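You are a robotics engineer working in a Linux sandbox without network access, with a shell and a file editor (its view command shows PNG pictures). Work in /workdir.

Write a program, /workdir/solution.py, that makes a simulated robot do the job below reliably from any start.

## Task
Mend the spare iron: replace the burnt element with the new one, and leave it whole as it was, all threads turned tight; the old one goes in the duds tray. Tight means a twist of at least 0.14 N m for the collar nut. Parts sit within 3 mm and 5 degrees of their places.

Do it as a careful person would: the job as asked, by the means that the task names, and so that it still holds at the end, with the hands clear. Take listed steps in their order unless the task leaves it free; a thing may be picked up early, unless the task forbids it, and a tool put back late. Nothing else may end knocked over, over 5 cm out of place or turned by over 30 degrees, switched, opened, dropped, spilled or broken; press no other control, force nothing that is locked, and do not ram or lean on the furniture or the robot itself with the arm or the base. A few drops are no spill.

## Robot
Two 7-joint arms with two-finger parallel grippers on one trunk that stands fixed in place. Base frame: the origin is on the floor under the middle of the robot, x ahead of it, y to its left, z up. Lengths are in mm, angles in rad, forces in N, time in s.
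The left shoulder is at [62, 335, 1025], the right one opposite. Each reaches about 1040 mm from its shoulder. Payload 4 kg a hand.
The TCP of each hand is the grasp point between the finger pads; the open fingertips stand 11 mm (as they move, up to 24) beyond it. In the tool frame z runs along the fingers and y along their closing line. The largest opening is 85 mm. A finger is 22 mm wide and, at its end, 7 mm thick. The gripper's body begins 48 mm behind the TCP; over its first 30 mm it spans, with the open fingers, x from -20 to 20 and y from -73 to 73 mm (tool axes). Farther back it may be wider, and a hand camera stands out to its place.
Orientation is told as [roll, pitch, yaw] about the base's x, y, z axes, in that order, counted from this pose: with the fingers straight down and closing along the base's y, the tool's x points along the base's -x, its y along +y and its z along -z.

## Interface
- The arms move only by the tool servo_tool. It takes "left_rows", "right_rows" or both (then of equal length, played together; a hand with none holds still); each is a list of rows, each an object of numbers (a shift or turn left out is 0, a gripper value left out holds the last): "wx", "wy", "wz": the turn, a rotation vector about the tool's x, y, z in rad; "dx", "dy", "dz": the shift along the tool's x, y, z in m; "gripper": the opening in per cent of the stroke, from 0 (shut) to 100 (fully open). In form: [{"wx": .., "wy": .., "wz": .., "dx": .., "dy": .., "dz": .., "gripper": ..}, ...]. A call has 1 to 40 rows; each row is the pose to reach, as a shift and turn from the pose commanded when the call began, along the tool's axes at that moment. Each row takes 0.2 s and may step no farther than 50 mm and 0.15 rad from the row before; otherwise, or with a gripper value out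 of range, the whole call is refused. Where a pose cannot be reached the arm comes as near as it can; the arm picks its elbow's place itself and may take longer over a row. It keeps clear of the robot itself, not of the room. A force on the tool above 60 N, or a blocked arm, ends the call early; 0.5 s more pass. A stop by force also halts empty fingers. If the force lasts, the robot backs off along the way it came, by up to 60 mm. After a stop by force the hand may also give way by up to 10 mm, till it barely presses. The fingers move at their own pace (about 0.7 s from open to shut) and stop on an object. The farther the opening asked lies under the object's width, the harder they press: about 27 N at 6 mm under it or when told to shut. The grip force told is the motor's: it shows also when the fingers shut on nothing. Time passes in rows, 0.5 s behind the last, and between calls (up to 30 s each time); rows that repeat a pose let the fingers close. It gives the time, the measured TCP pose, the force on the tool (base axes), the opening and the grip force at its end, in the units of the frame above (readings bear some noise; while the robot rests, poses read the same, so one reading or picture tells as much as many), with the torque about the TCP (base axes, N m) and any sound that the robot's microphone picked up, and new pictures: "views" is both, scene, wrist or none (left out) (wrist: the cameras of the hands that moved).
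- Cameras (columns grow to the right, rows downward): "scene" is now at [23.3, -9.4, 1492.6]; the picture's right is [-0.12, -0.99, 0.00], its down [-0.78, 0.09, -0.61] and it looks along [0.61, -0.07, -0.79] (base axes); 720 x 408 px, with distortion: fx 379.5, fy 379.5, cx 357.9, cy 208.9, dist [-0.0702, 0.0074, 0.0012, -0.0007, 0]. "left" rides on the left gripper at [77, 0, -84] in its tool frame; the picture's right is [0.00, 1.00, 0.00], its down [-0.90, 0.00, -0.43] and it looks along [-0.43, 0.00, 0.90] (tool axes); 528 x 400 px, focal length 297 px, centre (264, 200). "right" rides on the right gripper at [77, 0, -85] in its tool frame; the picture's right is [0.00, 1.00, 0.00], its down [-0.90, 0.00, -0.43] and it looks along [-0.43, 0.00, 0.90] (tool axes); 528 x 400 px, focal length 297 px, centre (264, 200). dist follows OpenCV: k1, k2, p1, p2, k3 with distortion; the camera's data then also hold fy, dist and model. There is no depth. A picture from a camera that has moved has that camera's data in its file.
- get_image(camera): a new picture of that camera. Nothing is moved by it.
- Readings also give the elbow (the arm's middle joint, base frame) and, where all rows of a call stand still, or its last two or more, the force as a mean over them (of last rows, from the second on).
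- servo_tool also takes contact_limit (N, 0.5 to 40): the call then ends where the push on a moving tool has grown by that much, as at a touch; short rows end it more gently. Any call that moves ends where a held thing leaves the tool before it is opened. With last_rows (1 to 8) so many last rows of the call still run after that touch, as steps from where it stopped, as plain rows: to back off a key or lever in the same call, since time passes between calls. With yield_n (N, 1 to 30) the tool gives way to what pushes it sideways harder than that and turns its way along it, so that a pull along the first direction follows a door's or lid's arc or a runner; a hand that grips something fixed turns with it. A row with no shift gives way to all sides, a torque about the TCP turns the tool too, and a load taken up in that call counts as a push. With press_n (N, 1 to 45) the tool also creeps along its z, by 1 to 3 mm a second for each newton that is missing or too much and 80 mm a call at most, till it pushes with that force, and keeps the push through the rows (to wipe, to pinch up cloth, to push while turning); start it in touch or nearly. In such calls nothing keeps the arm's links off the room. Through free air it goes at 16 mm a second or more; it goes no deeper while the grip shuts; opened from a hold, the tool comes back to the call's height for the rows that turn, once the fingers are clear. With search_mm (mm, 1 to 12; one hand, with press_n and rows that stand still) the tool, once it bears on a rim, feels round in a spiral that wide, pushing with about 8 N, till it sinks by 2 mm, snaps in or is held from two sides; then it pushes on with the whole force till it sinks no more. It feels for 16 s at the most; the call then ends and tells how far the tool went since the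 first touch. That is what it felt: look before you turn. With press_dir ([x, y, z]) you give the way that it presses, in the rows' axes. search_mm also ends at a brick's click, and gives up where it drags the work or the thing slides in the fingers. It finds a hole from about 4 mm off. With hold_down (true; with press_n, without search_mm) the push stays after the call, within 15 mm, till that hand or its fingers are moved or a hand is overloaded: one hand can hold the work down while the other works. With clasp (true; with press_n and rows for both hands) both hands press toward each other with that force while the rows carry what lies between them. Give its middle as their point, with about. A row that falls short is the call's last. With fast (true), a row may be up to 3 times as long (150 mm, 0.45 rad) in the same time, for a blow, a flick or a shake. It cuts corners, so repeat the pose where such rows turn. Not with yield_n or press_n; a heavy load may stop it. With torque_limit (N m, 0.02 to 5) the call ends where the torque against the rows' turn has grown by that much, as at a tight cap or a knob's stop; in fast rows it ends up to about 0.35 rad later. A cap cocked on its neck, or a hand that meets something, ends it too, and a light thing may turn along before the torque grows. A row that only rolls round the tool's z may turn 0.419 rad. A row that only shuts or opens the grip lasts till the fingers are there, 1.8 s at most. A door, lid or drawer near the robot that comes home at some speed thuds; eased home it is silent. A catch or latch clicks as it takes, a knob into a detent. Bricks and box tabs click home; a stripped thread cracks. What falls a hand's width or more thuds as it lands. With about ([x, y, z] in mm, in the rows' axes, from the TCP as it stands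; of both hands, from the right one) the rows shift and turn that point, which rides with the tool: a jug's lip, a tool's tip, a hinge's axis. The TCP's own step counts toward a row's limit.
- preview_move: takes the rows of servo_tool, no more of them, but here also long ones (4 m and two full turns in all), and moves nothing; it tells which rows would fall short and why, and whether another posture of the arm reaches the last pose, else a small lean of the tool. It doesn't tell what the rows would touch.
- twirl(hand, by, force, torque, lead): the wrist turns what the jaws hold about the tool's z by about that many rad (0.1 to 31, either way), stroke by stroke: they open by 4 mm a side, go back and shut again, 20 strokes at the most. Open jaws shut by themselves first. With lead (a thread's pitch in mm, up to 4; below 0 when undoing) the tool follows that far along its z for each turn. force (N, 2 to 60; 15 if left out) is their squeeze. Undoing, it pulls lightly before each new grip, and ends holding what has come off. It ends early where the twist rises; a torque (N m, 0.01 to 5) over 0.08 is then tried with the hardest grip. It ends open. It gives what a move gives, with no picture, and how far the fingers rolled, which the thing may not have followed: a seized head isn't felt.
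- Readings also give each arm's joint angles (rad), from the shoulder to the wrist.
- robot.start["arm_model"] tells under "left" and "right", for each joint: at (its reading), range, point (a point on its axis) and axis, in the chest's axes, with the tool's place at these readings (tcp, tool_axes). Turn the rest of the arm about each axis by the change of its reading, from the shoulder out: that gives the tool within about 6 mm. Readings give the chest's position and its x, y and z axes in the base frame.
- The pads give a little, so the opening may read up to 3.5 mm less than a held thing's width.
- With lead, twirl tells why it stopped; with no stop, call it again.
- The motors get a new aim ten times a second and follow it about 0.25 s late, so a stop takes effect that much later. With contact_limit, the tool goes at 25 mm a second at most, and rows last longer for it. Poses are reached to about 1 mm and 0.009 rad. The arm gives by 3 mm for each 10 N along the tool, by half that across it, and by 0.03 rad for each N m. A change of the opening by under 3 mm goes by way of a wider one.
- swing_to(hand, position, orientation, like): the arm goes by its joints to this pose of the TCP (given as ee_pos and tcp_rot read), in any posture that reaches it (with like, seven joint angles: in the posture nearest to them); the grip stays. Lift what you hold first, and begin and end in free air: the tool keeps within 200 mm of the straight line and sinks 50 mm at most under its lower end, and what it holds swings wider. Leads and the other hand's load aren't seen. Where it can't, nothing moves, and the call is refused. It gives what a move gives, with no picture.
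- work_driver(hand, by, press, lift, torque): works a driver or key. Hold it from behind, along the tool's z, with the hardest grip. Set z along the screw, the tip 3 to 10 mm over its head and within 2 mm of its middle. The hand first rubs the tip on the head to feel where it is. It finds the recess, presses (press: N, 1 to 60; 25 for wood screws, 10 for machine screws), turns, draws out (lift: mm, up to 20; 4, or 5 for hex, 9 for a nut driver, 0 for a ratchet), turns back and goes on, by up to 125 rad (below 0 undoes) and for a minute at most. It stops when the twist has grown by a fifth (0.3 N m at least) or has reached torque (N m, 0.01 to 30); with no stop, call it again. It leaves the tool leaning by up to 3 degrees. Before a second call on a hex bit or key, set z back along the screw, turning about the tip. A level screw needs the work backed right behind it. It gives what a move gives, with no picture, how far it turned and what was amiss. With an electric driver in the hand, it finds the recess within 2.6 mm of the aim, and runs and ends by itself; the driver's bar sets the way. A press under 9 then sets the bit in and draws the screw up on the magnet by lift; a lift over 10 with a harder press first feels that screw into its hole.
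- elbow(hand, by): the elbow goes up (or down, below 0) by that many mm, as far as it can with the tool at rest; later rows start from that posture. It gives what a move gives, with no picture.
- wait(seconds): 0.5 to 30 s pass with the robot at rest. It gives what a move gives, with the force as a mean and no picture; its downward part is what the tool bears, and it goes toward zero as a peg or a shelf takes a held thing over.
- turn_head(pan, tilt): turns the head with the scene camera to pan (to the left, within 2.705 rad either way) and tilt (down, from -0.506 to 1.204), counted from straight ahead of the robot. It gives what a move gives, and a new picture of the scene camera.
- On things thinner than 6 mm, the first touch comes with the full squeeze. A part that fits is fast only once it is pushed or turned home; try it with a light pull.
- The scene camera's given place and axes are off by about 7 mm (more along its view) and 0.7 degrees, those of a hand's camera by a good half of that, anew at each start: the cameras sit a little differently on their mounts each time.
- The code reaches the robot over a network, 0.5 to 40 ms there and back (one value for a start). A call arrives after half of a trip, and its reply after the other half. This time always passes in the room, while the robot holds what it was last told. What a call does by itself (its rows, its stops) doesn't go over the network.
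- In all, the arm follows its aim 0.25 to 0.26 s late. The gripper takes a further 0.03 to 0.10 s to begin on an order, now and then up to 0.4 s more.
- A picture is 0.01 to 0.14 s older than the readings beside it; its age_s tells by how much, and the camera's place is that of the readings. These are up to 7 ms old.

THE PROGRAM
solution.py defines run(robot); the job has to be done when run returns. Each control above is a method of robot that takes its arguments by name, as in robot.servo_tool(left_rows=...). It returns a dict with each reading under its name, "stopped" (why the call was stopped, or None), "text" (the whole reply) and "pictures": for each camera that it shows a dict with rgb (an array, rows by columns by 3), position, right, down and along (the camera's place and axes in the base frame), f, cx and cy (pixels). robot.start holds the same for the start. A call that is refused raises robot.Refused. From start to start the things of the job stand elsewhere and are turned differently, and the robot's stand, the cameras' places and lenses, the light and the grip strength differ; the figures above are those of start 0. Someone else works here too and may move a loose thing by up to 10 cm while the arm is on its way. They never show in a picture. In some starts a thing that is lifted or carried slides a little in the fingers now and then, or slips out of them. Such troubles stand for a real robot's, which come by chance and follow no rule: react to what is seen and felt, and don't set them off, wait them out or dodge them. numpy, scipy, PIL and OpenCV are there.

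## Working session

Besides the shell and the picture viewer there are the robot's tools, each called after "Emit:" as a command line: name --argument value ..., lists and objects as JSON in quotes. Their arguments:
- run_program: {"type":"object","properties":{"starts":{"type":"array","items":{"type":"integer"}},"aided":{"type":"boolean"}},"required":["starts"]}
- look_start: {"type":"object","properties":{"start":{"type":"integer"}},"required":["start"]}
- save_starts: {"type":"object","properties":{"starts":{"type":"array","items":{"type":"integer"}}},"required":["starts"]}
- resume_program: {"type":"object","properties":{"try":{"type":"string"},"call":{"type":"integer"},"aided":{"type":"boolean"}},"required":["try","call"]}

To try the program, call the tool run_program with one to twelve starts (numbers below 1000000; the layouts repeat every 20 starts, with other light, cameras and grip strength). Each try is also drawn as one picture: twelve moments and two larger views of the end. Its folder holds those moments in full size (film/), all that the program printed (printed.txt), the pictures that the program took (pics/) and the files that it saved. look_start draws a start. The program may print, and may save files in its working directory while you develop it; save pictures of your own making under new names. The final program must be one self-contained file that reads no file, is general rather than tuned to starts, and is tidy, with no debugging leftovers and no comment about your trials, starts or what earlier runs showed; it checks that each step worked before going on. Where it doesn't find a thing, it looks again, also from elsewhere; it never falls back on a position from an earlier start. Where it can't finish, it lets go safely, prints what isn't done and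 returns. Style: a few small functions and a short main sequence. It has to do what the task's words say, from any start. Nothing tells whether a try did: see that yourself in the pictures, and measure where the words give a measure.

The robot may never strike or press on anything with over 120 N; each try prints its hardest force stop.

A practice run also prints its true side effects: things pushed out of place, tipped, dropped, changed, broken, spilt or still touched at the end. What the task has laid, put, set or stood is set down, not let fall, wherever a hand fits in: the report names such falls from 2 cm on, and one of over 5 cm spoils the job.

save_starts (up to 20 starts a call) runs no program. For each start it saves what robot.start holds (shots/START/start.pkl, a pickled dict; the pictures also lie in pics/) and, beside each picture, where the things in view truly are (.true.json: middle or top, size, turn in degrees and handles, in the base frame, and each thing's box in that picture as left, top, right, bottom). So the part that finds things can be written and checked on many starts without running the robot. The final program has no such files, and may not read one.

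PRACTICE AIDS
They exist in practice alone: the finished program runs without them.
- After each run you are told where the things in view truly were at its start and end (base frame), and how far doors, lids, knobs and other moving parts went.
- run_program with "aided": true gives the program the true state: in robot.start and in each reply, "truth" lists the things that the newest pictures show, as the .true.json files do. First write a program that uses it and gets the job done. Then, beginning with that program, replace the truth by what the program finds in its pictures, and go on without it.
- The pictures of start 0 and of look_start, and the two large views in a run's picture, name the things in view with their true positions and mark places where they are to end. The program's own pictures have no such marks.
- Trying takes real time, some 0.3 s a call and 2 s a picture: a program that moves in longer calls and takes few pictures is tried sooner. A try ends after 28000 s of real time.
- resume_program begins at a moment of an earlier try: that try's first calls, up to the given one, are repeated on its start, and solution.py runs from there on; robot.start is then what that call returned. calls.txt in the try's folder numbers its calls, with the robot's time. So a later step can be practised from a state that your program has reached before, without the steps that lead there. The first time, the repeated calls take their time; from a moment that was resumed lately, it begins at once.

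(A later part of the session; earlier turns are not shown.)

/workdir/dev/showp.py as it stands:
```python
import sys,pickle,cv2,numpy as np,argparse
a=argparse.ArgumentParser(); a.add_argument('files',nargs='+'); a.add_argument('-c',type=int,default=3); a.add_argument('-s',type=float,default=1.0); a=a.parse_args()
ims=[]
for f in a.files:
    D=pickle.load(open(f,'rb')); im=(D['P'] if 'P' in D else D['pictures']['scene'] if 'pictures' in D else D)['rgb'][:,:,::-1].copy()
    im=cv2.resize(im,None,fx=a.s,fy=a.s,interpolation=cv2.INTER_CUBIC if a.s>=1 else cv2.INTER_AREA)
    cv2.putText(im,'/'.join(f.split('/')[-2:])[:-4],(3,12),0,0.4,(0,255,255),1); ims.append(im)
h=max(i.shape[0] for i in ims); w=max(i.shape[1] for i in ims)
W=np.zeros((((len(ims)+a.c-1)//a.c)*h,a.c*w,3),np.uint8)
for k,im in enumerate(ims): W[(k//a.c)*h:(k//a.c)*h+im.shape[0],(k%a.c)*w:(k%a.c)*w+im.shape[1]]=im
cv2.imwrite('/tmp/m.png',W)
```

```bash
cd /workdir; for d in runs/012_*; do echo $d; grep -n -i 'heard' $d/printed.txt | sed 's/\(call [0-9]* [a-z]* z=[0-9.]*\).*\(heard[^|]*\).*/\1 \2/' | tr '\n' ';'; echo; done; cat dev/e10.py; cut -c1-250 runs/013_start1/printed.txt
```

```text
runs/012_start1
9:  call 96 lift z=1001.3 heard: pop;14:  call 123 search z=955.2 heard: snap ;19:  call 147 home z=962.5 heard: pop;
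runs/012_start10
6:  call 75 lift z=1022.1 heard: pop;9:  call 97 grip z=960.0 heard: snap;11:  call 98 lift z=1000.1 heard: pop;15:  call 126 feel z=955.4 heard: snap;
runs/012_start11
6:  call 73 lift z=1022.5 heard: pop;9:  call 93 grip z=959.7 heard: snap;11:  call 94 lift z=1000.6 heard: pop;16:  call 123 feel z=955.6 heard: snap;
runs/012_start12
6:  call 82 lift z=1021.1 heard: pop;9:  call 104 grip z=960.8 heard: snap;11:  call 105 lift z=1001.7 heard: pop;15:  call 133 feel z=954.8 heard: snap;24:  call 174 search z=960.6 heard: pop;
runs/012_start15
6:  call 78 lift z=1023.1 heard: pop;9:  call 98 grip z=960.5 heard: snap;11:  call 99 lift z=1000.3 heard: pop;16:  call 128 feel z=955.4 heard: snap;20:  call 147 feel z=1006.9 heard: pop;22:  call 148 search z=963.1 heard: snap ;
runs/012_start17
6:  call 78 lift z=1022.1 heard: pop;9:  call 96 grip z=959.2 heard: snap;11:  call 97 lift z=999.6 heard: pop;15:  call 121 feel z=955.0 heard: snap;19:  call 139 feel z=961.4 heard: pop;23:  call 157 feel z=971.9 heard: snap;26:  call 158 search z=959.2 heard: pop;
runs/012_start18
6:  call 76 lift z=1023.0 heard: pop;9:  call 94 grip z=959.6 heard: snap;11:  call 95 lift z=999.7 heard: pop;15:  call 123 feel z=955.8 heard: snap;19:  call 140 feel z=962.1 heard: pop;
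runs/012_start3
6:  call 72 lift z=1022.2 heard: pop;9:  call 96 grip z=960.6 heard: snap;11:  call 97 lift z=1000.6 heard: pop;16:  call 128 search z=954.4 heard: snap ;20:  call 150 feel z=962.2 heard: pop;25:  call 173 search z=971.2 heard: snap ;27:  call 175 search z=959.2 heard: pop ;
runs/012_start5
3:  call 57 lift z=1070.1 heard: pop;6:  call 74 grip z=961.8 heard: snap;8:  call 75 lift z=1021.6 heard: pop;11:  call 98 grip z=961.5 heard: snap;13:  call 99 lift z=1000.8 heard: pop;17:  call 127 feel z=955.8 heard: snap;26:  call 169 search z=959.9 heard: pop ;
runs/012_start8
3:  call 57 lift z=1069.9 heard: pop;9:  call 97 grip z=960.0 heard: snap;11:  call 98 lift z=1000.8 heard: pop;16:  call 129 search z=956.1 heard: snap ;
def run(robot):
    L = Hand(robot, 'left')
    c = np.array([450., -5]); y0 = L.easy_yaw(c)
    L.travel(pose([*c, 975], y0), 1070, opening=50)
    L.settle(pose([*c, 957], y0))
    for k in range(9):
        L.move(L.at_height(L.goal[2] - 1), rest=2, tag='press'); print(L.pos, L.force, [t['centre'] for t in WATCH.T.values() if 'bit' in t['name']])
    L.move(L.at_height(975), step=3, tag='up')
    L.picture()
    print([(t['name'], t['centre'], t['tilt']) for t in WATCH.T.values() if 'bit' in t['name'] or 'elem' in t['name']])
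[450.1  -4.9 958.4] [-0.2  0.2 -0.3] [[450.0, -5.0, 963.0]]
[450.4  -5.9 957.5] [ 0.4  0.7 -0.6] [[450.0, -5.0, 963.0]]
[450.3  -5.9 957.6] [-0.6  0.7  1.5] [[450.0, -5.0, 963.0]]
[450.4  -4.9 956.5] [0.1 0.  0.5] [[450.0, -5.0, 963.0]]
[450.6  -5.2 955.3] [-0.3  0.  -0.2] [[450.0, -5.0, 963.0]]
[450.4  -5.4 954.1] [ 0.1  0.  -1.1] [[450.0, -5.0, 963.0]]
[450.3  -5.3 953.2] [ 0.2 -0.5  0.5] [[450.0, -5.0, 963.0]]
  call 12 press z=952.8: heard: snap
[450.4  -5.4 952.8] [-0.7 -0.4  1.5] [[450.0, -5.0, 964.0]]
[450.5  -5.6 952.8] [0.7 0.4 4.2] [[450.0, -5.0, 964.0]]
[('hollow copper bit', [450.0, -5.0, 964.0], 0), ('new element', [450.0, -5.0, 937.0], 0), ('burnt element', [462.0, -151.0, 790.0], 95)]
```

```bash
cd /workdir; grep -h -i 'reach' runs/012_*/printed.txt | cut -c1-330; grep -l -i 'reach' runs/012_*/printed.txt; head -30 runs/012_start1/calls.txt | cut -c1-200; python dev/showp.py runs/012_start{1,3,5,8,10,15}/tray_after.pkl runs/012_start{1,3,5}/final.pkl -c 3
```

```text
  call 103 move z=1033.2: right hand out of reach, approached as far as the arm can: row 3 (row 3: joint 6 at its end (1 is at the shoulder); short by 7.0 mm and 0.0 rad)
  call 108 move z=1023.3: right hand out of reach, approached as far as the arm can: row 3 (row 3: joint 6 at its end (1 is at the shoulder); short by 17.0 mm and 0.0 rad)
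runs/012_start11/printed.txt
runs/012_start15/printed.txt
1 3.7 s servo_tool
2 3.7 s get_image
3 6.5 s servo_tool
4 6.5 s get_image
5 8.0 s servo_tool
6 8.0 s get_image
7 13.2 s servo_tool
8 13.2 s get_image
9 16.2 s servo_tool
10 16.2 s get_image
11 17.8 s servo_tool
12 17.8 s get_image
13 21.0 s servo_tool
14 21.0 s get_image
15 26.5 s servo_tool
16 28.0 s servo_tool
17 29.1 s servo_tool
18 34.2 s servo_tool
19 35.2 s servo_tool
20 39.8 s servo_tool
21 40.8 s servo_tool
22 45.4 s servo_tool
23 46.4 s servo_tool
24 51.0 s servo_tool
25 51.9 s servo_tool
26 56.6 s servo_tool
27 57.5 s servo_tool
28 62.2 s servo_tool
29 63.1 s servo_tool
30 67.8 s servo_tool
```

View /tmp/m.png

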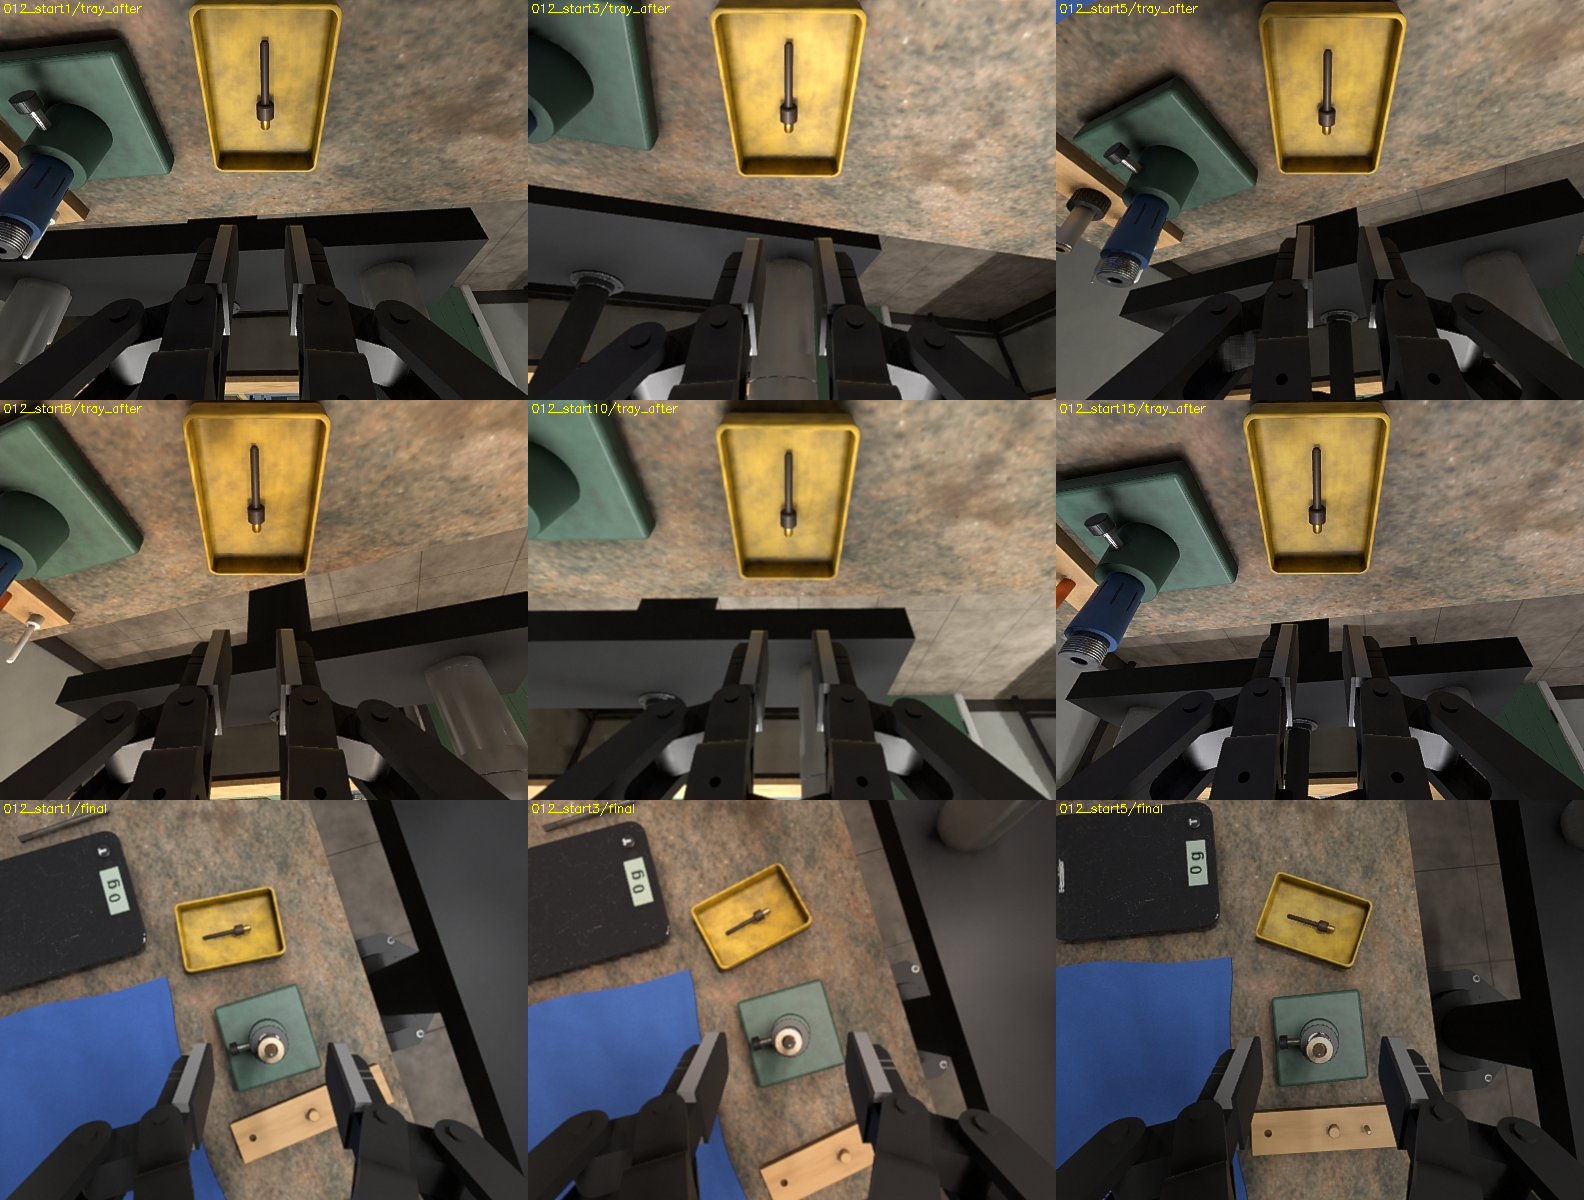

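```bash
cd /workdir; cat > dev/main.py <<'E'
"""Mend the spare iron: swap its burnt element for the new one and put it together again.

Lengths are in mm, angles in rad, forces in N. A hand's pose is [x, y, z, yaw, pitch], a thing's
place on the bench is [x, y, yaw], and the heights given here are counted from the bench top.
"""
import re
from collections import namedtuple

import cv2
import numpy as np
from scipy.ndimage import gaussian_filter1d
from scipy.optimize import least_squares
from scipy.spatial.transform import Rotation

Thing = namedtuple('Thing', 'name colour size top least_score')
STAND = Thing("iron's stand", 'green', (110, 110), 15, 0.7)
BLOCK = Thing('parts block', 'wood', (200, 50), 16, 0.3)
TRAY = Thing('duds tray', 'yellow', (130, 90), 25, 0.55)

# A seat: the height at which the seated part is gripped, and how far it must rise to come clear.
Seat = namedtuple('Seat', 'grip depth')
Part = namedtuple('Part', 'name width on_iron on_block along_block')
BARREL = Part('barrel', 17.5, Seat(180, 97), Seat(62, 24), 0)
BIT = Part('bit', 11.5, Seat(182, 44), Seat(52, 18), -40)
ELEMENT = Part('element', 6.4, Seat(175, 10), Seat(57, 10), -80)

NUT, NUT_TOP, BARREL_TOP, TIP = 133, 142, 196, 221
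NUT_WIDTH, THREAD_PITCH, THREAD_TURNS = 32, 1.5, 3
TIGHT = 0.2                      # N m, with a margin over the 0.14 asked for
NUT_TILT, SWING = 0.52, 1.4      # the hand leans so that its palm clears the bit
HOVER, CARRY = 130, 290
USUAL_BENCH = 780.0              # only to aim the first looks; the true height is measured
PALM, HAND_CAMERA, CAMERA_LEAN = 48, (77, 0, -84), 0.444


class Trouble(Exception):
    """A step did not work."""


# ---------------------------------------------------------------- geometry

def wrap(angle):
    return (angle + np.pi) % (2 * np.pi) - np.pi


def in_line(yaw, near):
    """Of the two directions along a line, the one closer to `near`."""
    return near + wrap(2 * (yaw - near)) / 2


def turned(points, yaw):
    return np.asarray(points, float) @ Rotation.from_euler('z', yaw).as_matrix().T


def placed(points, place):
    """Points of a thing's own frame, in the base frame."""
    return turned(points, place[2]) + [*place[:2], 0]


def grid(xs, ys, z):
    return np.stack(np.meshgrid(xs, ys, [z], indexing='ij'), -1)[:, :, 0]


def attitude(yaw, pitch=0.0, roll=0.0):
    return Rotation.from_euler('xyz', [roll, pitch, yaw]).as_matrix() @ np.diag([-1.0, 1.0, -1.0])


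def pose(point, yaw, pitch=0.0, tool=(0, 0, 0)):
    """The hand's pose that brings the point `tool` of its own frame to `point`."""
    return np.r_[point - attitude(yaw, pitch) @ tool, yaw, pitch]


def raised(target, by):
    return target + [0, 0, by, 0, 0]


# ---------------------------------------------------------------- seeing

class View:
    """A picture with its camera; `mount` corrects the camera's place (mm) and axes (rad / 100)."""

    def __init__(self, picture, mount=np.zeros(6)):
        self.rgb = picture['rgb'].astype(np.float32)
        axes = np.array([picture[key] for key in ('right', 'down', 'along')], float).T
        self.origin = picture['position'] + axes @ mount[:3]
        self.axes = axes @ Rotation.from_rotvec(mount[3:] / 100).as_matrix()
        self.lens = np.array([[picture['f'], 0, picture['cx'] - 0.5],
                              [0, picture.get('fy', picture['f']), picture['cy'] - 0.5], [0, 0, 1]])
        self.dist = np.array(picture.get('dist', np.zeros(5)), float)

    def sample(self, image, points, outside=0.0):
        """The image's values where a table of points appears."""
        local = (points - self.origin) @ self.axes
        flat = np.clip(local[..., :2] / np.maximum(local[..., 2:], 1.0), -1.6, 1.6)
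        x, y, r2 = flat[..., :1], flat[..., 1:], (flat ** 2).sum(-1, keepdims=True)
        k1, k2, p1, p2, k3 = self.dist
        flat = flat * (1 + r2 * (k1 + r2 * (k2 + r2 * k3)) + 2 * (p1 * y + p2 * x)) + r2 * [p2, p1]
        pixels = (flat * np.diag(self.lens)[:2] + self.lens[:2, 2]).astype(np.float32)
        return cv2.remap(image, pixels, None, cv2.INTER_LINEAR, borderValue=outside)

    def on_plane(self, pixels, z):
        flat = cv2.undistortPoints(pixels.reshape(-1, 1, 2), self.lens, self.dist)[:, 0]
        rays = np.c_[flat, np.ones(len(flat))] @ self.axes.T
        return self.origin + rays * (z - self.origin[2]) / rays[:, 2:]

    def brightness(self):
        return np.log(self.rgb.mean(2) + 4)

    def warmth(self):
        return (self.rgb[..., 0] - self.rgb[..., 2]) / np.percentile(self.rgb, 80)

    def shade(self, colour):
        """How well each pixel has this colour (0 to 1), whatever the light and the colour cast."""
        ratios = -np.diff(np.log(self.rgb + 4), axis=2)
        red, yellow = (ratios - np.median(ratios, (0, 1))).transpose(2, 0, 1)
        ramps = {'green': [(-red, 0.06, 0.16), (yellow, -0.25, -0.12)],
                 'blue': [(-yellow, 0.1, 0.25)],
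                 'yellow': [(yellow, 0.3, 0.5)],
                 'wood': [(red + yellow, 0.1, 0.5), (-yellow, -0.6, -0.45)]}[colour]
        return np.prod([np.clip((value - low) / (high - low), 0, 1) for value, low, high in ramps], 0)


def find_thing(view, thing, bench, around, reach):
    """The rough place of a thing within reach of a point, by its colour and size, or None."""
    span, cell = np.arange(-reach - 100, reach + 100, 3.0), np.arange(-132, 133, 3.0)
    points = grid(span + around[0], span + around[1], bench + thing.top)
    from_above = view.sample(view.shade(thing.colour), points)
    bonus = np.where(np.linalg.norm(points[..., :2] - around[:2], axis=-1) < reach, 0.0, -1.0)
    if thing is STAND:
        bonus += 0.3 * view.sample(view.shade('blue'), points + [0, 0, 85])      # the iron's handle
    best, place = thing.least_score, None
    for yaw in np.arange(-np.pi / 2, np.pi / 2, 0.05):
        beyond = (np.abs(turned(grid(cell, cell, 0), -yaw)[..., :2]) - np.divide(thing.size, 2)).max(-1)
        inside, rim = beyond < 0, (beyond >= 0) & (beyond < 18)
        score = cv2.filter2D(from_above, -1, inside / inside.sum() - rim / rim.sum()) + bonus
        if score.max() > best:
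            best, place = score.max(), np.r_[points.reshape(-1, 3)[score.argmax(), :2], yaw]
    return place


def ring(radius, z, darker=1):
    """Edge points of a circle, with their directions to the darker side (1: outward, -1: inward)."""
    angles = np.linspace(0, 2 * np.pi, 48, endpoint=False)
    outward = np.c_[np.cos(angles), np.sin(angles), 0 * angles]
    return np.c_[radius * outward + [0, 0, z], darker * outward]


def rectangle(size, z):
    """Edge points of a rectangle, with their outward directions."""
    edges = []
    for side in range(4):
        out, half = size[side % 2] / 2, size[1 - side % 2] / 2
        edges += [turned([[out, offset, z], [1, 0, 0]], side * np.pi / 2).ravel()
                  for offset in np.arange(3 - half, half - 2.9, 2.0)]
    return np.array(edges)


def fit_outline(views, image, outline, place, reach):
    """Move an outline onto the edges in the views; gives its place and which points lie on one."""
    place = np.array(place, float)
    for reach in (reach, reach / 2, 1.5):
        arms, normals = turned(outline[:, :3], place[2]), turned(outline[:, 3:], place[2])
        steps = np.arange(-reach - 2, reach + 2.01, 0.1)
        probes = placed(outline[:, :3], place)[:, None] + steps[:, None] * normals[:, None]
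        profiles = np.vstack([view.sample(image(view), probes, np.nan) for view in views])
        falls = -12.5 * gaussian_filter1d(profiles, 5, axis=1, order=1)[:, 20:-20]
        offsets, sharp = steps[20:-20][falls.argmax(1)], falls.max(1) > 0.06
        slopes = np.tile(np.c_[normals[:, :2], np.cross(arms, normals)[:, 2] / 100], (len(views), 1))
        shift = least_squares(lambda s: np.r_[(slopes @ s - offsets)[sharp], 0.1 * s], np.zeros(3),
                              loss='cauchy', f_scale=reach / 6).x
        place += shift * [1, 1, 0.01]
    return place, sharp & (np.abs(slopes @ shift - offsets) < 0.9)


def match_pictures(pictures):
    """For each two pictures, the pixels at which both show the same speck."""
    sift = cv2.SIFT_create(contrastThreshold=0.012)
    found = [sift.detectAndCompute(cv2.cvtColor(p['rgb'], cv2.COLOR_RGB2GRAY), None) for p in pictures]
    matches = []
    for i, j in zip(*np.triu_indices(len(pictures), 1)):
        pairs = cv2.BFMatcher().knnMatch(found[i][1], found[j][1], k=2)
        pixels = [(found[i][0][m.queryIdx].pt, found[j][0][m.trainIdx].pt)
                  for m, second in pairs if m.distance < 0.8 * second.distance]
        if len(pixels) > 10:
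            matches.append((i, j, *(np.array(pixels) - 0.25).transpose(1, 0, 2)))
    if not matches:
        raise Trouble('the hand camera shows too little of the bench')
    return matches


def calibrate(pictures, matches, bench, trust):
    """The camera mount and bench height at which the bench's specks agree in all the pictures."""
    def gaps(guess):
        views = [View(picture, guess[:6]) for picture in pictures]
        return np.vstack([views[i].on_plane(a, guess[6]) - views[j].on_plane(b, guess[6])
                          for i, j, a, b in matches])[:, :2]

    guess = np.r_[np.zeros(6), 0.0] + [0, 0, 0, 0, 0, 0, bench]
    for limit in (30, 6, 2.5, 1.5):
        near = np.linalg.norm(gaps(guess), axis=1) < limit
        guess = least_squares(
            lambda g: np.r_[gaps(g)[near].ravel(), g[:6] / 10, np.full(trust, g[6] - bench)],
            guess, loss='cauchy', f_scale=limit / 4).x
    return guess[:6], guess[6]


# ---------------------------------------------------------------- moving

class Hand:
    """One arm. Its moves return False where they were stopped or fell short."""

    def __init__(self, robot, side):
        self.robot, self.side, self.sign = robot, side, 1 if side == 'left' else -1
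        self.mount, self.holding, self.last_sound = np.zeros(6), None, None
        self.read(robot.start)
        self.resume(0.0, self.rpy[1])

    def read(self, reply):
        self.pos, self.rpy, self.force, self.torque, self.width = (
            np.array(reply[f'{self.side}_{key}'], float)
            for key in ('ee_pos', 'tcp_rot', 'contact_force', 'wrist_torque', 'gripper_width'))
        self.listen(reply)

    def listen(self, reply):
        for line in re.findall('heard.*', reply['text']):
            self.last_sound = [self.last_sound, *re.findall('snap|pop', line)][-1]

    def resume(self, near_yaw, pitch):
        """Go on from where the hand has come to stand."""
        self.aim, self.aim_axes = self.pos, attitude(*self.rpy[::-1])
        self.goal = np.r_[self.pos, near_yaw + wrap(self.rpy[2] - near_yaw), pitch]

    def row(self, target, opening):
        shift = (target[:3] - self.aim) @ self.aim_axes / 1000
        turn = Rotation.from_matrix(self.aim_axes.T @ attitude(*target[3:])).as_rotvec()
        row = dict(zip(('dx', 'dy', 'dz', 'wx', 'wy', 'wz'), np.r_[shift, turn].tolist()))
        return row if opening is None else dict(row, gripper=float(opening / 0.85))

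    def play(self, path, opening=None, **options):
        for start in range(0, len(path), 40):
            part = path[start:start + 40]
            rows = {f'{self.side}_rows': [self.row(target, opening) for target in part]}
            reply = self.robot.servo_tool(**rows, **options)
            self.read(reply)
            done = not (reply['stopped'] or 'out of reach' in reply['text'] or 'press_n' in options)
            if done:
                self.goal, self.aim, self.aim_axes = part[-1], part[-1][:3], attitude(*part[-1][3:])
            else:
                nearest = min([self.goal, *part], key=lambda target: np.abs(
                    attitude(*target[3:]) - attitude(*self.rpy[::-1])).sum())
                self.resume(nearest[3], self.rpy[1] if np.ptp([self.goal[4], part[-1][4]]) else nearest[4])
            if self.holding and self.width < self.holding.width - 3.5:
                name, self.holding = self.holding.name, None
                raise Trouble(f'the {name} slipped out of the fingers')
            if not done:
                return False
        return True

    def move(self, *targets, step=30.0, **options):
        path = [self.goal]
        for target in targets:
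            way = target - path[-1]
            count = max(1, np.linalg.norm(way[:3]) / step, np.linalg.norm(way[3:]) / 0.13)
            path += list(np.linspace(path[-1], target, int(np.ceil(count)) + 1)[1:])
        return self.play(path[1:], **options)

    def at_height(self, z):
        return np.r_[self.goal[:2], z, self.goal[3:]]

    def travel(self, target, height, **options):
        """Up to the height, across, and down to the target."""
        for _ in range(3):
            up = self.at_height(max(height, self.goal[2]))
            across = raised(target, max(0, height - target[2]))
            if self.move(up, across, target, **options) or self.move(across, target, **options):
                return
        raise Trouble(f'the {self.side} hand cannot get to {target[:3].round()}')

    def lower(self, target, leg, force=2.5, step=3.0):
        """Go down in short legs, steering out the arm's play after each; False at a touch."""
        legs = int(max(1, np.ceil(abs(target[2] - self.goal[2]) / leg)))
        for z in np.linspace(self.goal[2], target[2], legs + 1)[1:]:
            if not self.move(raised(target, z - target[2]), step=step, contact_limit=force):
                return False
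            self.aim = self.aim + np.r_[0.7 * (self.pos - self.goal[:3])[:2], 0]
        return True

    def grip(self, opening):
        self.play([self.goal], opening)
        return self.width

    def release(self):
        self.holding = None
        self.grip(min(self.width + 16, 85))

    def park(self, bench):
        self.travel(pose([300, 580 * self.sign, bench + 320], 1.8 * self.sign), bench + CARRY)

    def easy_yaw(self, place):
        """The yaw from which the wrist can turn far either way: toward the shoulder."""
        return self.sign * (np.arctan2(335 - self.sign * place[1], 62 - place[0]) % (2 * np.pi))

    def yaw_along(self, place):
        return in_line(place[2], self.easy_yaw(place))

    def picture(self):
        self.play([self.goal])
        reply = self.robot.get_image(camera=self.side)
        self.listen(reply)
        return reply['pictures'][self.side]

    def view(self):
        return View(self.picture(), self.mount)


# ---------------------------------------------------------------- the job

class Job:
    def __init__(self, robot):
        self.robot, self.left, self.right = robot, Hand(robot, 'left'), Hand(robot, 'right')
        self.bench, self.places = USUAL_BENCH, {}

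    def on_iron(self, height, yaw, *lean):
        return pose([*self.places[STAND][:2], self.bench + height], yaw, *lean)

    def look_round(self, thing):
        """Find a thing with the head camera; failing that, with the hands away and the head turned."""
        around, reach = ((450, 0), 450) if thing is STAND else (self.places[STAND], 350)
        reply = self.robot.get_image(camera='scene')
        for pan in (0.0, 0.5, -0.5, None):
            place = find_thing(View(reply['pictures']['scene']), thing, self.bench, np.array(around), reach)
            if place is not None:
                return place
            if pan is None:
                raise Trouble(f'the {thing.name} is not to be seen')
            self.right.park(self.bench)
            self.left.park(self.bench)
            reply = self.robot.turn_head(pan=pan, tilt=0.95)

    def look_from_above(self, hand, thing):
        """Bring the hand over a thing, wherever it lies now, and return the view from there."""
        for _ in range(5):
            before = self.places[thing]
            yaw = hand.easy_yaw(before) if thing is STAND else hand.yaw_along(before)
            hand.travel(pose([*before[:2], self.bench + CARRY], yaw), self.bench + CARRY)
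            view = hand.view()
            seen = find_thing(view, thing, self.bench, before, 130)
            place = self.look_round(thing) if seen is None else seen
            self.places[thing] = np.r_[place[:2], in_line(place[2], before[2])]
            if seen is not None and np.linalg.norm(seen[:2] - before[:2]) < 15:
                return view
        raise Trouble(f'the {thing.name} cannot be made out')

    def approach(self, hand, thing, hover, slack):
        """Go to the pose hover(place) over a loose thing, and make sure that it has stayed there."""
        outline = rectangle(thing.size, self.bench + thing.top)
        ends = np.abs(outline[:, 3]) > 0.5
        for _ in range(4):
            view = self.look_from_above(hand, thing)
            place, on_edge = fit_outline([view], View.warmth, outline, self.places[thing], 12)
            if on_edge[ends].sum() < 12 or on_edge[~ends].sum() < 50:
                continue
            self.places[thing] = place
            hand.travel(hover(place), self.bench + HOVER)
            again, on_edge = fit_outline([hand.view()], View.warmth, outline[~ends], place, 12)
            if on_edge.sum() > 40 and np.linalg.norm(again[:2] - place[:2]) < slack:
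                return hover(place)
        raise Trouble(f'the {thing.name} cannot be placed exactly')

    def survey(self):
        for thing in (STAND, BLOCK, TRAY):
            self.places[thing] = self.look_round(thing)
        self.right.park(self.bench)
        for skew in (0.0, 0.2, -0.2):
            if self.measure_iron(skew):
                break
        else:
            raise Trouble("the iron's axis cannot be made out")
        view = self.look_from_above(self.left, BLOCK)
        spots = grid([ELEMENT.along_block, -ELEMENT.along_block], [-1, 0, 1], self.bench + BLOCK.top)
        place, _ = fit_outline([view], View.warmth, rectangle(BLOCK.size, spots[0, 0, 2]), self.places[BLOCK], 12)
        element, empty_hole = view.sample(view.brightness(), placed(spots, place)).mean(1)
        if element < empty_hole:
            self.places[BLOCK][2] += np.pi

    def measure_iron(self, skew):
        """Calibrate the left camera on the bench, find the iron's axis with it, and feel its height."""
        hand = self.left
        self.look_from_above(hand, STAND)
        yaw, pictures = hand.easy_yaw(self.places[STAND]) + skew, []
        for target in (self.on_iron(270, yaw - 1.3), self.on_iron(370, yaw - 1.3, CAMERA_LEAN, HAND_CAMERA),
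                       self.on_iron(330, yaw, CAMERA_LEAN, HAND_CAMERA),
                       self.on_iron(370, yaw + 1.3, CAMERA_LEAN, HAND_CAMERA), self.on_iron(270, yaw)):
            hand.travel(target, self.bench + TIP + 25)
            pictures.append(hand.picture())
        matches = match_pictures(pictures)
        for trust in (0, 2000):
            hand.mount, self.bench = calibrate(pictures, matches, self.bench, trust)
            views = [View(picture, hand.mount) for picture in pictures[1:4]]
            rough = find_thing(views[1], STAND, self.bench, self.places[STAND], 30)
            if rough is None:
                return False
            rings = np.vstack([ring(8.5, self.bench + BARREL_TOP), ring(4.4, self.bench + BARREL_TOP, -1),
                               ring(15.2, self.bench + NUT_TOP, -1)])
            self.places[STAND], on_edge = fit_outline(views, View.brightness, rings, rough, 5)
            if on_edge.mean() < 0.5:
                return False
            if not trust:
                self.bench = self.touch_tip() - TIP
        return True

    def touch_tip(self):
        """Press lightly on the bit's tip with the palm; gives the tip's height."""
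        hand = self.left
        target = self.on_iron(TIP - PALM, hand.yaw_along(self.places[BLOCK]))
        hand.travel(raised(target, 45), self.bench + TIP + 25, opening=50)
        if hand.lower(raised(target, 6), 20):
            hand.lower(raised(target, -8), 14, force=4, step=0.7)
        tip = hand.pos[2] + PALM
        hand.move(raised(target, 15), step=5)
        if tip < self.bench + TIP - 6:
            raise Trouble('the bit is not where it should be')
        return tip

    def take(self, hand, part, target, depth):
        """From above, grip a seated part at the target pose and draw it out."""
        hand.grip(part.width + 18)
        if not (hand.lower(raised(target, 9), 40, force=4, step=5) and hand.lower(target, 3, force=4)):
            return False
        if abs(hand.grip(0) - part.width) < 2.5:
            hand.holding = part
            if hand.move(raised(target, 15), step=3, contact_limit=20):
                return hand.move(raised(target, max(depth, 15) + 15), step=6)
        hand.release()
        return False

    def insert(self, part, target, depth, press):
        """From above, lower the held part onto its seat, feeling round where it catches, and let go."""
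        hand = self.left
        if hand.lower(raised(target, depth + 10), 40, step=5):
            hand.lower(raised(target, depth + 2), 2.7)
        for _ in range(5):
            hand.lower(hand.at_height(target[2] - 3), 12)
            if hand.pos[2] < target[2] + 2:
                hand.move(hand.at_height(target[2] - 6), step=1, contact_limit=press)
                hand.release()
                hand.move(hand.at_height(target[2] + 60), step=15)
                return True
            hand.play([hand.goal] * 3, press_n=press, search_mm=4)
        hand.move(hand.at_height(max(hand.goal[2], target[2] + depth) + 15), step=6)
        return False

    def over_iron(self, part, height):
        """Bring the left hand over the iron; gives its pose on the part seated there."""
        target = self.on_iron(part.on_iron.grip, self.left.yaw_along(self.places[BLOCK]))
        self.left.travel(raised(target, height), self.bench + CARRY)
        return target

    def over_block(self, part):
        """Bring the left hand over the part's seat on the block; gives its pose on the part seated there."""
        def hover(place):
            return pose(placed([part.along_block, 0, self.bench + HOVER], place), self.left.yaw_along(place))
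        return raised(self.approach(self.left, BLOCK, hover, 2.5), part.on_block.grip - HOVER)

    def set_aside(self, part):
        insist(f'the {part.name} does not come off',
               lambda: self.take(self.left, part, self.over_iron(part, 60), part.on_iron.depth - 5))
        insist(f'the {part.name} does not go on its peg',
               lambda: self.insert(part, self.over_block(part), part.on_block.depth, 6))

    def fit(self, part):
        insist(f'the {part.name} cannot be picked up',
               lambda: self.take(self.left, part, self.over_block(part), part.on_block.depth))
        insist(f'the {part.name} does not go on the iron',
               lambda: self.insert(part, self.over_iron(part, part.on_iron.depth + 13), part.on_iron.depth, 10))
        if part is not ELEMENT and self.left.last_sound != 'snap':
            self.press_home()

    def discard_element(self):
        """Grip the burnt element aslant, so that it can be laid nearly flat in the tray."""
        hand = self.right
        self.left.park(self.bench)
        target = self.on_iron(172, hand.easy_yaw(self.places[STAND]), np.pi / 4, (0, 0, 12))

        def pull():
            hand.travel(raised(target, 60), self.bench + CARRY)
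            return self.take(hand, ELEMENT, target, ELEMENT.on_iron.depth)

        def hover(place):
            yaw = hand.yaw_along(place)
            return pose(placed([-14, 0, self.bench + 160], [*place[:2], yaw]), yaw, -0.4, (0, 0, 12))

        def lay():
            hand.lower(raised(self.approach(hand, TRAY, hover, 12), -145), 70, step=4)
            return hand.pos[2] < self.bench + 48

        insist('the burnt element does not come out', pull)
        insist('the burnt element does not go into the tray', lay)
        hand.release()
        hand.move(hand.at_height(self.bench + HOVER), step=15)
        view = self.look_from_above(hand, TRAY)
        floor = placed(grid(np.arange(-52, 53), np.arange(-33, 34), self.bench + 8), self.places[TRAY])
        if (view.sample(view.shade('yellow'), floor, 1.0) < 0.5).sum() < 120:
            raise Trouble('the burnt element is not seen in the tray')
        hand.park(self.bench)

    def at_nut(self, turns_undone, yaw):
        height = NUT + THREAD_PITCH * turns_undone
        return self.on_iron(height, yaw, NUT_TILT, (0, 0, 14))

    def reach_nut(self, turns_undone, yaw):
        target = self.at_nut(turns_undone, yaw)
        self.left.travel(raised(target, 22), self.bench + CARRY, opening=50)
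        if not self.left.move(target, step=5, contact_limit=5):
            raise Trouble('something is in the way of the collar nut')

    def grip_nut(self):
        if abs(self.left.grip(NUT_WIDTH - 6) - NUT_WIDTH + 1) > 3.5:
            raise Trouble('the collar nut is not between the fingers')

    def swing(self, turns_undone, yaw, **options):
        """Turn the leaning hand round the iron's axis."""
        start = self.left.goal[3]
        yaws = np.linspace(start, yaw, int(np.ceil(abs(yaw - start) / 0.14)) + 2)[1:]
        return self.left.play([self.at_nut(turns_undone, y) for y in yaws], **options)

    def leave_nut(self):
        self.left.grip(50)
        self.left.move(self.left.at_height(self.bench + TIP + 40))

    def undo_nut(self):
        hand, middle = self.left, self.left.easy_yaw(self.places[STAND])
        self.reach_nut(0, middle - SWING)
        for turns in np.arange(SWING / np.pi, 2 * THREAD_TURNS, SWING / np.pi):
            undone = min(turns, THREAD_TURNS)
            self.grip_nut()
            self.swing(undone, middle + SWING)
            if turns > THREAD_TURNS:
                on_nut = hand.goal
                free = hand.move(raised(on_nut, 5), step=1, contact_limit=6)
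                hand.move(on_nut, step=2)
                if free:
                    return self.leave_nut()
            hand.grip(NUT_WIDTH + 12)
            self.swing(undone, middle - SWING)
        raise Trouble('the collar nut does not come free')

    def cinch(self, turns_undone):
        """Turn on in small steps; True once the twist about the iron's axis stays at tight."""
        hand, twists = self.left, []
        for yaw in hand.goal[3] - 0.04 * np.arange(1, 11):
            hand.play([self.at_nut(turns_undone, yaw)] * 3)
            lever = np.r_[hand.pos[:2] - self.places[STAND][:2], 0] / 1000
            twists.append((hand.torque + np.cross(lever, hand.force))[2])
            if len(twists) >= 4 and min(twists[-3:]) > TIGHT:
                return True
        return False

    def run_nut_down(self):
        """Screw the nut on; True if it came tight, and only at the end of its thread."""
        hand, middle = self.left, self.left.easy_yaw(self.places[STAND])
        self.reach_nut(THREAD_TURNS, middle + SWING)
        turns, tight = 0.0, False
        while not tight and turns < 2 * THREAD_TURNS:
            undone = max(THREAD_TURNS - turns - 0.8, -0.3)
            self.swing(undone + 0.5, middle + SWING)
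            self.grip_nut()
            limit = 0.08 if turns > THREAD_TURNS - 1 else 0.2
            tight = not self.swing(undone, middle - SWING, torque_limit=limit) and self.cinch(undone)
            turns += max(middle + SWING - hand.goal[3], 0.4) / (2 * np.pi)
            hand.grip(NUT_WIDTH + 12)
        self.leave_nut()
        return tight and turns > THREAD_TURNS - 0.3

    def tighten_nut(self):
        if not self.run_nut_down():
            self.undo_nut()
            if not self.run_nut_down():
                raise Trouble('the collar nut does not come tight')

    def press_home(self):
        """A push on the bit snaps the element into its socket, should it have been jogged loose."""
        insist('the element does not stay home in its socket',
               lambda: abs(self.touch_tip() - self.bench - TIP) < 1.5 and self.left.last_sound == 'snap')

    def stand_clear(self):
        """Set down what is still held, and take both hands away."""
        for hand in (self.left, self.right):
            try:
                if hand.holding:
                    place = self.places[TRAY]
                    hand.travel(pose([*place[:2], self.bench + HOVER], hand.yaw_along(place)), self.bench + CARRY)
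                    hand.lower(hand.at_height(self.bench), 70, step=4)
                hand.release()
                hand.park(self.bench)
            except (Trouble, self.robot.Refused) as why:
                print(f'The {hand.side} hand is not clear: {why}.')


def insist(complaint, attempt, times=3):
    if not any(attempt() for _ in range(times)):
        raise Trouble(complaint)


def run(robot):
    job = Job(robot)
    steps = [('find the iron, the parts block and the duds tray', job.survey),
             ('undo the collar nut', job.undo_nut),
             ('take off the barrel with its nut', lambda: job.set_aside(BARREL)),
             ('take off the bit', lambda: job.set_aside(BIT)),
             ('put the burnt element in the duds tray', job.discard_element),
             ('fit the new element', lambda: job.fit(ELEMENT)),
             ('put the bit back', lambda: job.fit(BIT)),
             ('put the barrel back', lambda: job.fit(BARREL)),
             ('tighten the collar nut', job.tighten_nut),
             ('check that all is home', job.press_home)]
    try:
        while steps:
            steps[0][1]()
            steps.pop(0)
        print('The iron is mended.')
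    except (Trouble, robot.Refused) as why:
        print(f'Stopped: {why}. Not done: {"; ".join(name for name, _ in steps)}.')
    job.stand_clear()
E
cat > dev/dbg.py <<'E'


# ======== DEBUG (development only)
import pickle as _pk, traceback as _tb
_N = [0]
_LOG = []
def _log(*a):
    _LOG.append(f'[{_N[0]}] ' + ' '.join(str(np.round(x, 2)) if isinstance(x, (np.ndarray, float)) else str(x) for x in a))
def _wrapcall(robot, name):
    f = getattr(robot, name)
    def g(**kw):
        _N[0] += 1
        r = f(**kw)
        extra = [l.split('; the commanded')[0] for l in r['text'].split('\n') if not l.startswith(('left_', 'right_', 'clock', 'chest', 'head', 'left joints', 'right joints'))]
        extra = [e for e in extra if e.strip()]
        side = 'right' if 'right_rows' in kw else 'left'
        if name == 'servo_tool' and extra:
            _log('t=%s' % r['clock'], side[0], np.array(r[side + '_ee_pos']), 'w', r[side + '_gripper_width'], ' | '.join(extra).replace('stopped in row 3 (left hand): it sank and bears again, or is held from two sides', 'sank').replace('the left tool went since the first touch', 'went')[:240])
        if r.get('pictures'):
            for cam, P in r['pictures'].items():
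                _pk.dump(dict(P=P, truth=r.get('truth')), open('p%03d_%s.pkl' % (_N[0], cam), 'wb'))
        return r
    return g
class _Robot:
    def __init__(s, robot):
        s.start, s.Refused = robot.start, robot.Refused
        for n in ('servo_tool', 'get_image', 'turn_head'): setattr(s, n, _wrapcall(robot, n))
def _trace(cls, name, after=lambda s, r: ()):
    f = getattr(cls, name)
    def g(s, *a, **kw):
        r = f(s, *a, **kw)
        _log(name, *[x.name for x in a if hasattr(x, 'name')], '->', r if not isinstance(r, View) else '', *after(s, r))
        return r
    setattr(cls, name, g)
_trace(Job, 'look_round'); _trace(Job, 'approach'); _trace(Job, 'touch_tip'); _trace(Job, 'cinch'); _trace(Job, 'run_nut_down'); _trace(Job, 'undo_nut')
_trace(Job, 'measure_iron', lambda s, r: (s.places[STAND], s.bench, s.left.mount))
_trace(Job, 'survey', lambda s, r: (s.places[BLOCK], s.places[TRAY]))
_trace(Job, 'take', lambda s, r: (s.left.width, s.right.width)); _trace(Job, 'insert'); _trace(Job, 'discard_element')
_fo = fit_outline
def fit_outline(views, image, outline, place, reach):
    p, e = _fo(views, image, outline, place, reach)
    ends = np.tile(np.abs(outline[:, 3]) > 0.5, len(views))
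    _log('   fit', p, 'moved', p - place, 'ends', e[ends].sum(), 'sides', e[~ends].sum(), 'of', len(e))
    return p, e
_play = Hand.play
def _p(s, path, opening=None, **o):
    r = _play(s, path, opening, **o)
    if len(path) == 3 and path[0] is path[1] and not o: _log('   twist', s.torque, s.force)
    return r
Hand.play = _p
_run = run
def run(robot):
    try: _run(_Robot(robot))
    except Exception: print(_tb.format_exc())
    open('log.txt', 'w').write('\n'.join(_LOG) + '\n')
E
cat dev/main.py dev/dbg.py > solution.py; python -c "import ast;ast.parse(open('solution.py').read())"; wc -l dev/main.py
cat > dev/t_main.py <<'E'
import sys, glob, pickle, json,time; sys.path.insert(0,'dev')
import main as M
from main import *
np.set_printoptions(linewidth=250,suppress=True,formatter={'float':lambda x:'%6.2f'%x})
for d in sorted(glob.glob('runs/012_*'))[:10]:
    Ds=[pickle.load(open(f'{d}/cal{k}.pkl','rb')) for k in (0,1,3,2,4)]
    P=[D['P'] for D in Ds]; t=time.time()
    c=np.array([t for t in Ds[2]['truth'] if t['name']=='collar nut'][0]['centre'],float)
    mt=match_pictures(P); out=''
    for trust in (0,2000):
        m,h=calibrate(P,mt,780.0,trust)
        V=[View(p,m) for p in P[1:4]]
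        rough=find_thing(V[1],STAND,h,c+[8,-8,0],30)
        rings = np.vstack([ring(8.5, h + BARREL_TOP), ring(4.4, h + BARREL_TOP, -1), ring(15.2, h + NUT_TOP, -1)])
        p,e=fit_outline(V,View.brightness,rings,rough,5)
        out+=f' h {h:.2f} rough {rough[:2]-c[:2]} fit {p[:2]-c[:2]} {e.mean():.2f} |'
    D=pickle.load(open(f'{d}/tray.pkl','rb')); v=View(D['P']); T=[t for t in D['truth'] if t['name']=='duds'][0]
    r=find_thing(v,TRAY,780,np.array(T['top']),130); O=rectangle(TRAY.size,805); p,e=fit_outline([v],View.warmth,O,r,12); ends=np.abs(O[:,3])>.5
    out+=f' tray {p[:2]-T["top"][:2]} {e[ends].sum()} {e[~ends].sum()}'
    D=pickle.load(open(f'{d}/tray_after.pkl','rb')); v=View(D['P'])
    p2,e=fit_outline([v],View.warmth,O[~ends],p,12)
    floor = placed(grid(np.arange(-52, 53), np.arange(-33, 34), 788), p)
    out+=f' again {p2[:2]-p[:2]} {e.sum()} dark {(v.sample(v.shade("yellow"), floor, 1.0) < 0.5).sum()}'
    v=View(pickle.load(open(f'{d}/tray.pkl','rb'))['P']); out+=f' empty {(v.sample(v.shade("yellow"), floor, 1.0) < 0.5).sum()}'
    print(d[-3:],out,round(time.time()-t,1))
E
python dev/t_main.py
```

```text
624 dev/main.py
rt1  h 780.54 rough [  1.00   0.00] fit [  0.14  -0.13] 0.77 | h 780.00 rough [  1.00   0.00] fit [  0.11  -0.15] 0.76 | tray [  4.29  -0.47] 50 122 again [  0.06   0.58] 60 dark 1903 empty 219 2.9
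t10  h 780.56 rough [  4.00   0.00] fit [  0.46   0.12] 0.83 | h 780.00 rough [  4.00   0.00] fit [  0.47   0.11] 0.79 | tray [  0.11   3.16] 40 59 again [ -0.01  -1.26] 46 dark 1410 empty 91 2.6
t11  h 780.16 rough [  1.00   0.00] fit [  0.15  -0.15] 0.75 | h 780.00 rough [  1.00   0.00] fit [  0.14  -0.15] 0.75 | tray [  0.41   0.60] 43 62 again [ -0.11   1.32] 62 dark 1228 empty 57 4.2
t12  h 779.43 rough [  1.00  -3.00] fit [ -0.24   0.13] 0.68 | h 780.00 rough [  1.00  -3.00] fit [ -0.23   0.13] 0.71 | tray [  2.11  -0.45] 42 75 again [ -0.01   0.03] 61 dark 1733 empty 266 3.9
t15  h 779.86 rough [  1.00   0.00] fit [ -0.15  -0.09] 0.73 | h 780.00 rough [  1.00   0.00] fit [ -0.15  -0.09] 0.74 | tray [  3.38  -2.48] 39 61 again [  0.38   2.52] 59 dark 1911 empty 221 4.4
t17  h 779.09 rough [  4.00   0.00] fit [  0.21   0.09] 0.77 | h 779.99 rough [  4.00   0.00] fit [  0.21   0.07] 0.81 | tray [ -0.00  -5.63] 53 107 again [  0.26   0.74] 62 dark 1452 empty 215 2.9
t18  h 779.52 rough [  1.00   0.00] fit [ -0.12   0.56] 0.69 | h 780.00 rough [  1.00   0.00] fit [ -0.12   0.57] 0.69 | tray [ -5.34   0.81] 40 61 again [ -0.25  -0.41] 62 dark 647 empty 370 2.8
rt3  h 779.83 rough [  1.00   0.00] fit [  0.31  -0.19] 0.70 | h 780.00 rough [  1.00   0.00] fit [  0.30  -0.18] 0.71 | tray [ -0.28  -1.11] 41 63 again [ -0.55   2.54] 63 dark 1749 empty 375 3.6
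rt5  h 779.51 rough [  4.00   0.00] fit [  0.28  -0.17] 0.75 | h 780.00 rough [  4.00   0.00] fit [  0.28  -0.16] 0.77 | tray [  0.87  -6.20] 39 61 again [ -1.00  -2.21] 59 dark 1268 empty 575 2.2
rt8  h 781.26 rough [  1.00   0.00] fit [  0.17  -0.32] 0.81 | h 780.01 rough [  1.00   0.00] fit [  0.20  -0.35] 0.77 | tray [  2.85   4.47] 40 77 again [ -0.11  -0.34] 77 dark 872 empty 85 4.8
```

```bash
cd /workdir; python - <<'E'
s=open('dev/main.py').read()
s=s.replace('''    """Move an outline onto the edges in the views; gives its place and which points lie on one."""
    place = np.array(place, float)
    for reach in (reach, reach / 2, 1.5):''','''    """Move an outline onto the edges in the views; gives its place and which points lie on one."""
    place = np.array(place, float)
    for reach in (reach, reach / 2, 1.5 * slack):''')
s=s.replace("def fit_outline(views, image, outline, place, reach):","def fit_outline(views, image, outline, place, reach, slack=1.0):")
s=s.replace("np.abs(slopes @ shift - offsets) < 0.9)","np.abs(slopes @ shift - offsets) < slack)")
s=s.replace("fit_outline([view], View.warmth, outline, self.places[thing], 12)","fit_outline([view], View.warmth, outline, self.places[thing], 12, slack)")
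s=s.replace("outline[~ends], place, 12)","outline[~ends], place, 12, slack)")
s=s.replace("np.linalg.norm(again[:2] - place[:2]) < slack:","np.linalg.norm(again[:2] - place[:2]) < 2.5 * slack:")
s=s.replace("hover, 2.5), part.on_block","hover, 1.0), part.on_block").replace("TRAY, hover, 12)","TRAY, hover, 3.0)")
s=s.replace('''        floor = placed(grid(np.arange(-52, 53), np.arange(-33, 34), self.bench + 8), self.places[TRAY])
        if (view.sample(view.shade('yellow'), floor, 1.0) < 0.5).sum() < 120:''','''        spots = placed(grid(np.arange(-48, 49), np.arange(-28, 29), self.bench + 8), self.places[TRAY])
        floor = view.sample(view.brightness(), spots)
        if (floor < np.median(floor) - 0.45).sum() < 120:''')
s=s.replace("guess = np.r_[np.zeros(6), 0.0] + [0, 0, 0, 0, 0, 0, bench]","guess = np.r_[np.zeros(6), bench]")
open('dev/main.py','w').write(s)
s=open('dev/dbg.py').read()
s=s.replace("def fit_outline(views, image, outline, place, reach):\n    p, e = _fo(views, image, outline, place, reach)","def fit_outline(views, image, outline, place, *a):\n    p, e = _fo(views, image, outline, place, *a)")
open('dev/dbg.py','w').write(s)
s=open('dev/t_main.py').read()
s=s.replace("O,r,12)","O,r,12,3)").replace("p,12)","p,12,3)").replace("np.arange(-52, 53), np.arange(-33, 34)","np.arange(-48, 49), np.arange(-28, 29)")
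s=s.replace('(v.sample(v.shade("yellow"), floor, 1.0) < 0.5).sum()','dark(v,floor)').replace("for d in sorted","def dark(v,f):\n    b=v.sample(v.brightness(),f); return (b<np.median(b)-0.45).sum()\nfor d in sorted").replace("for trust in (0,2000)","for trust in ()")
open('dev/t_main.py','w').write(s)
E
python dev/t_main.py; cat dev/main.py dev/dbg.py > solution.py
```

```text
rt1  tray [  4.72  -0.52] 86 126 again [  0.00   0.04] 123 dark 540 empty 0 1.7
t10  tray [ -0.03   2.97] 42 119 again [ -0.03  -2.31] 121 dark 479 empty 0 1.4
t11  tray [  0.74   1.17] 84 124 again [ -0.04   0.46] 123 dark 509 empty 0 1.7
t12  tray [  2.63  -1.03] 84 124 again [  0.02   0.10] 123 dark 511 empty 0 1.6
t15  tray [  3.27  -2.13] 82 122 again [  0.31   2.05] 117 dark 510 empty 0 1.8
t17  tray [  0.51  -5.50] 86 126 again [ -0.17  -0.43] 122 dark 485 empty 0 1.5
t18  tray [ -5.35   0.50] 62 122 again [ -0.35  -0.61] 124 dark 481 empty 285 1.7
rt3  tray [ -0.18  -0.76] 47 126 again [ -0.42   1.87] 126 dark 540 empty 16 1.7
rt5  tray [  0.63  -6.37] 80 122 again [ -0.84  -1.85] 113 dark 525 empty 46 1.5
rt8  tray [  2.20   4.25] 86 126 again [  0.01   0.04] 124 dark 547 empty 0 1.9
```

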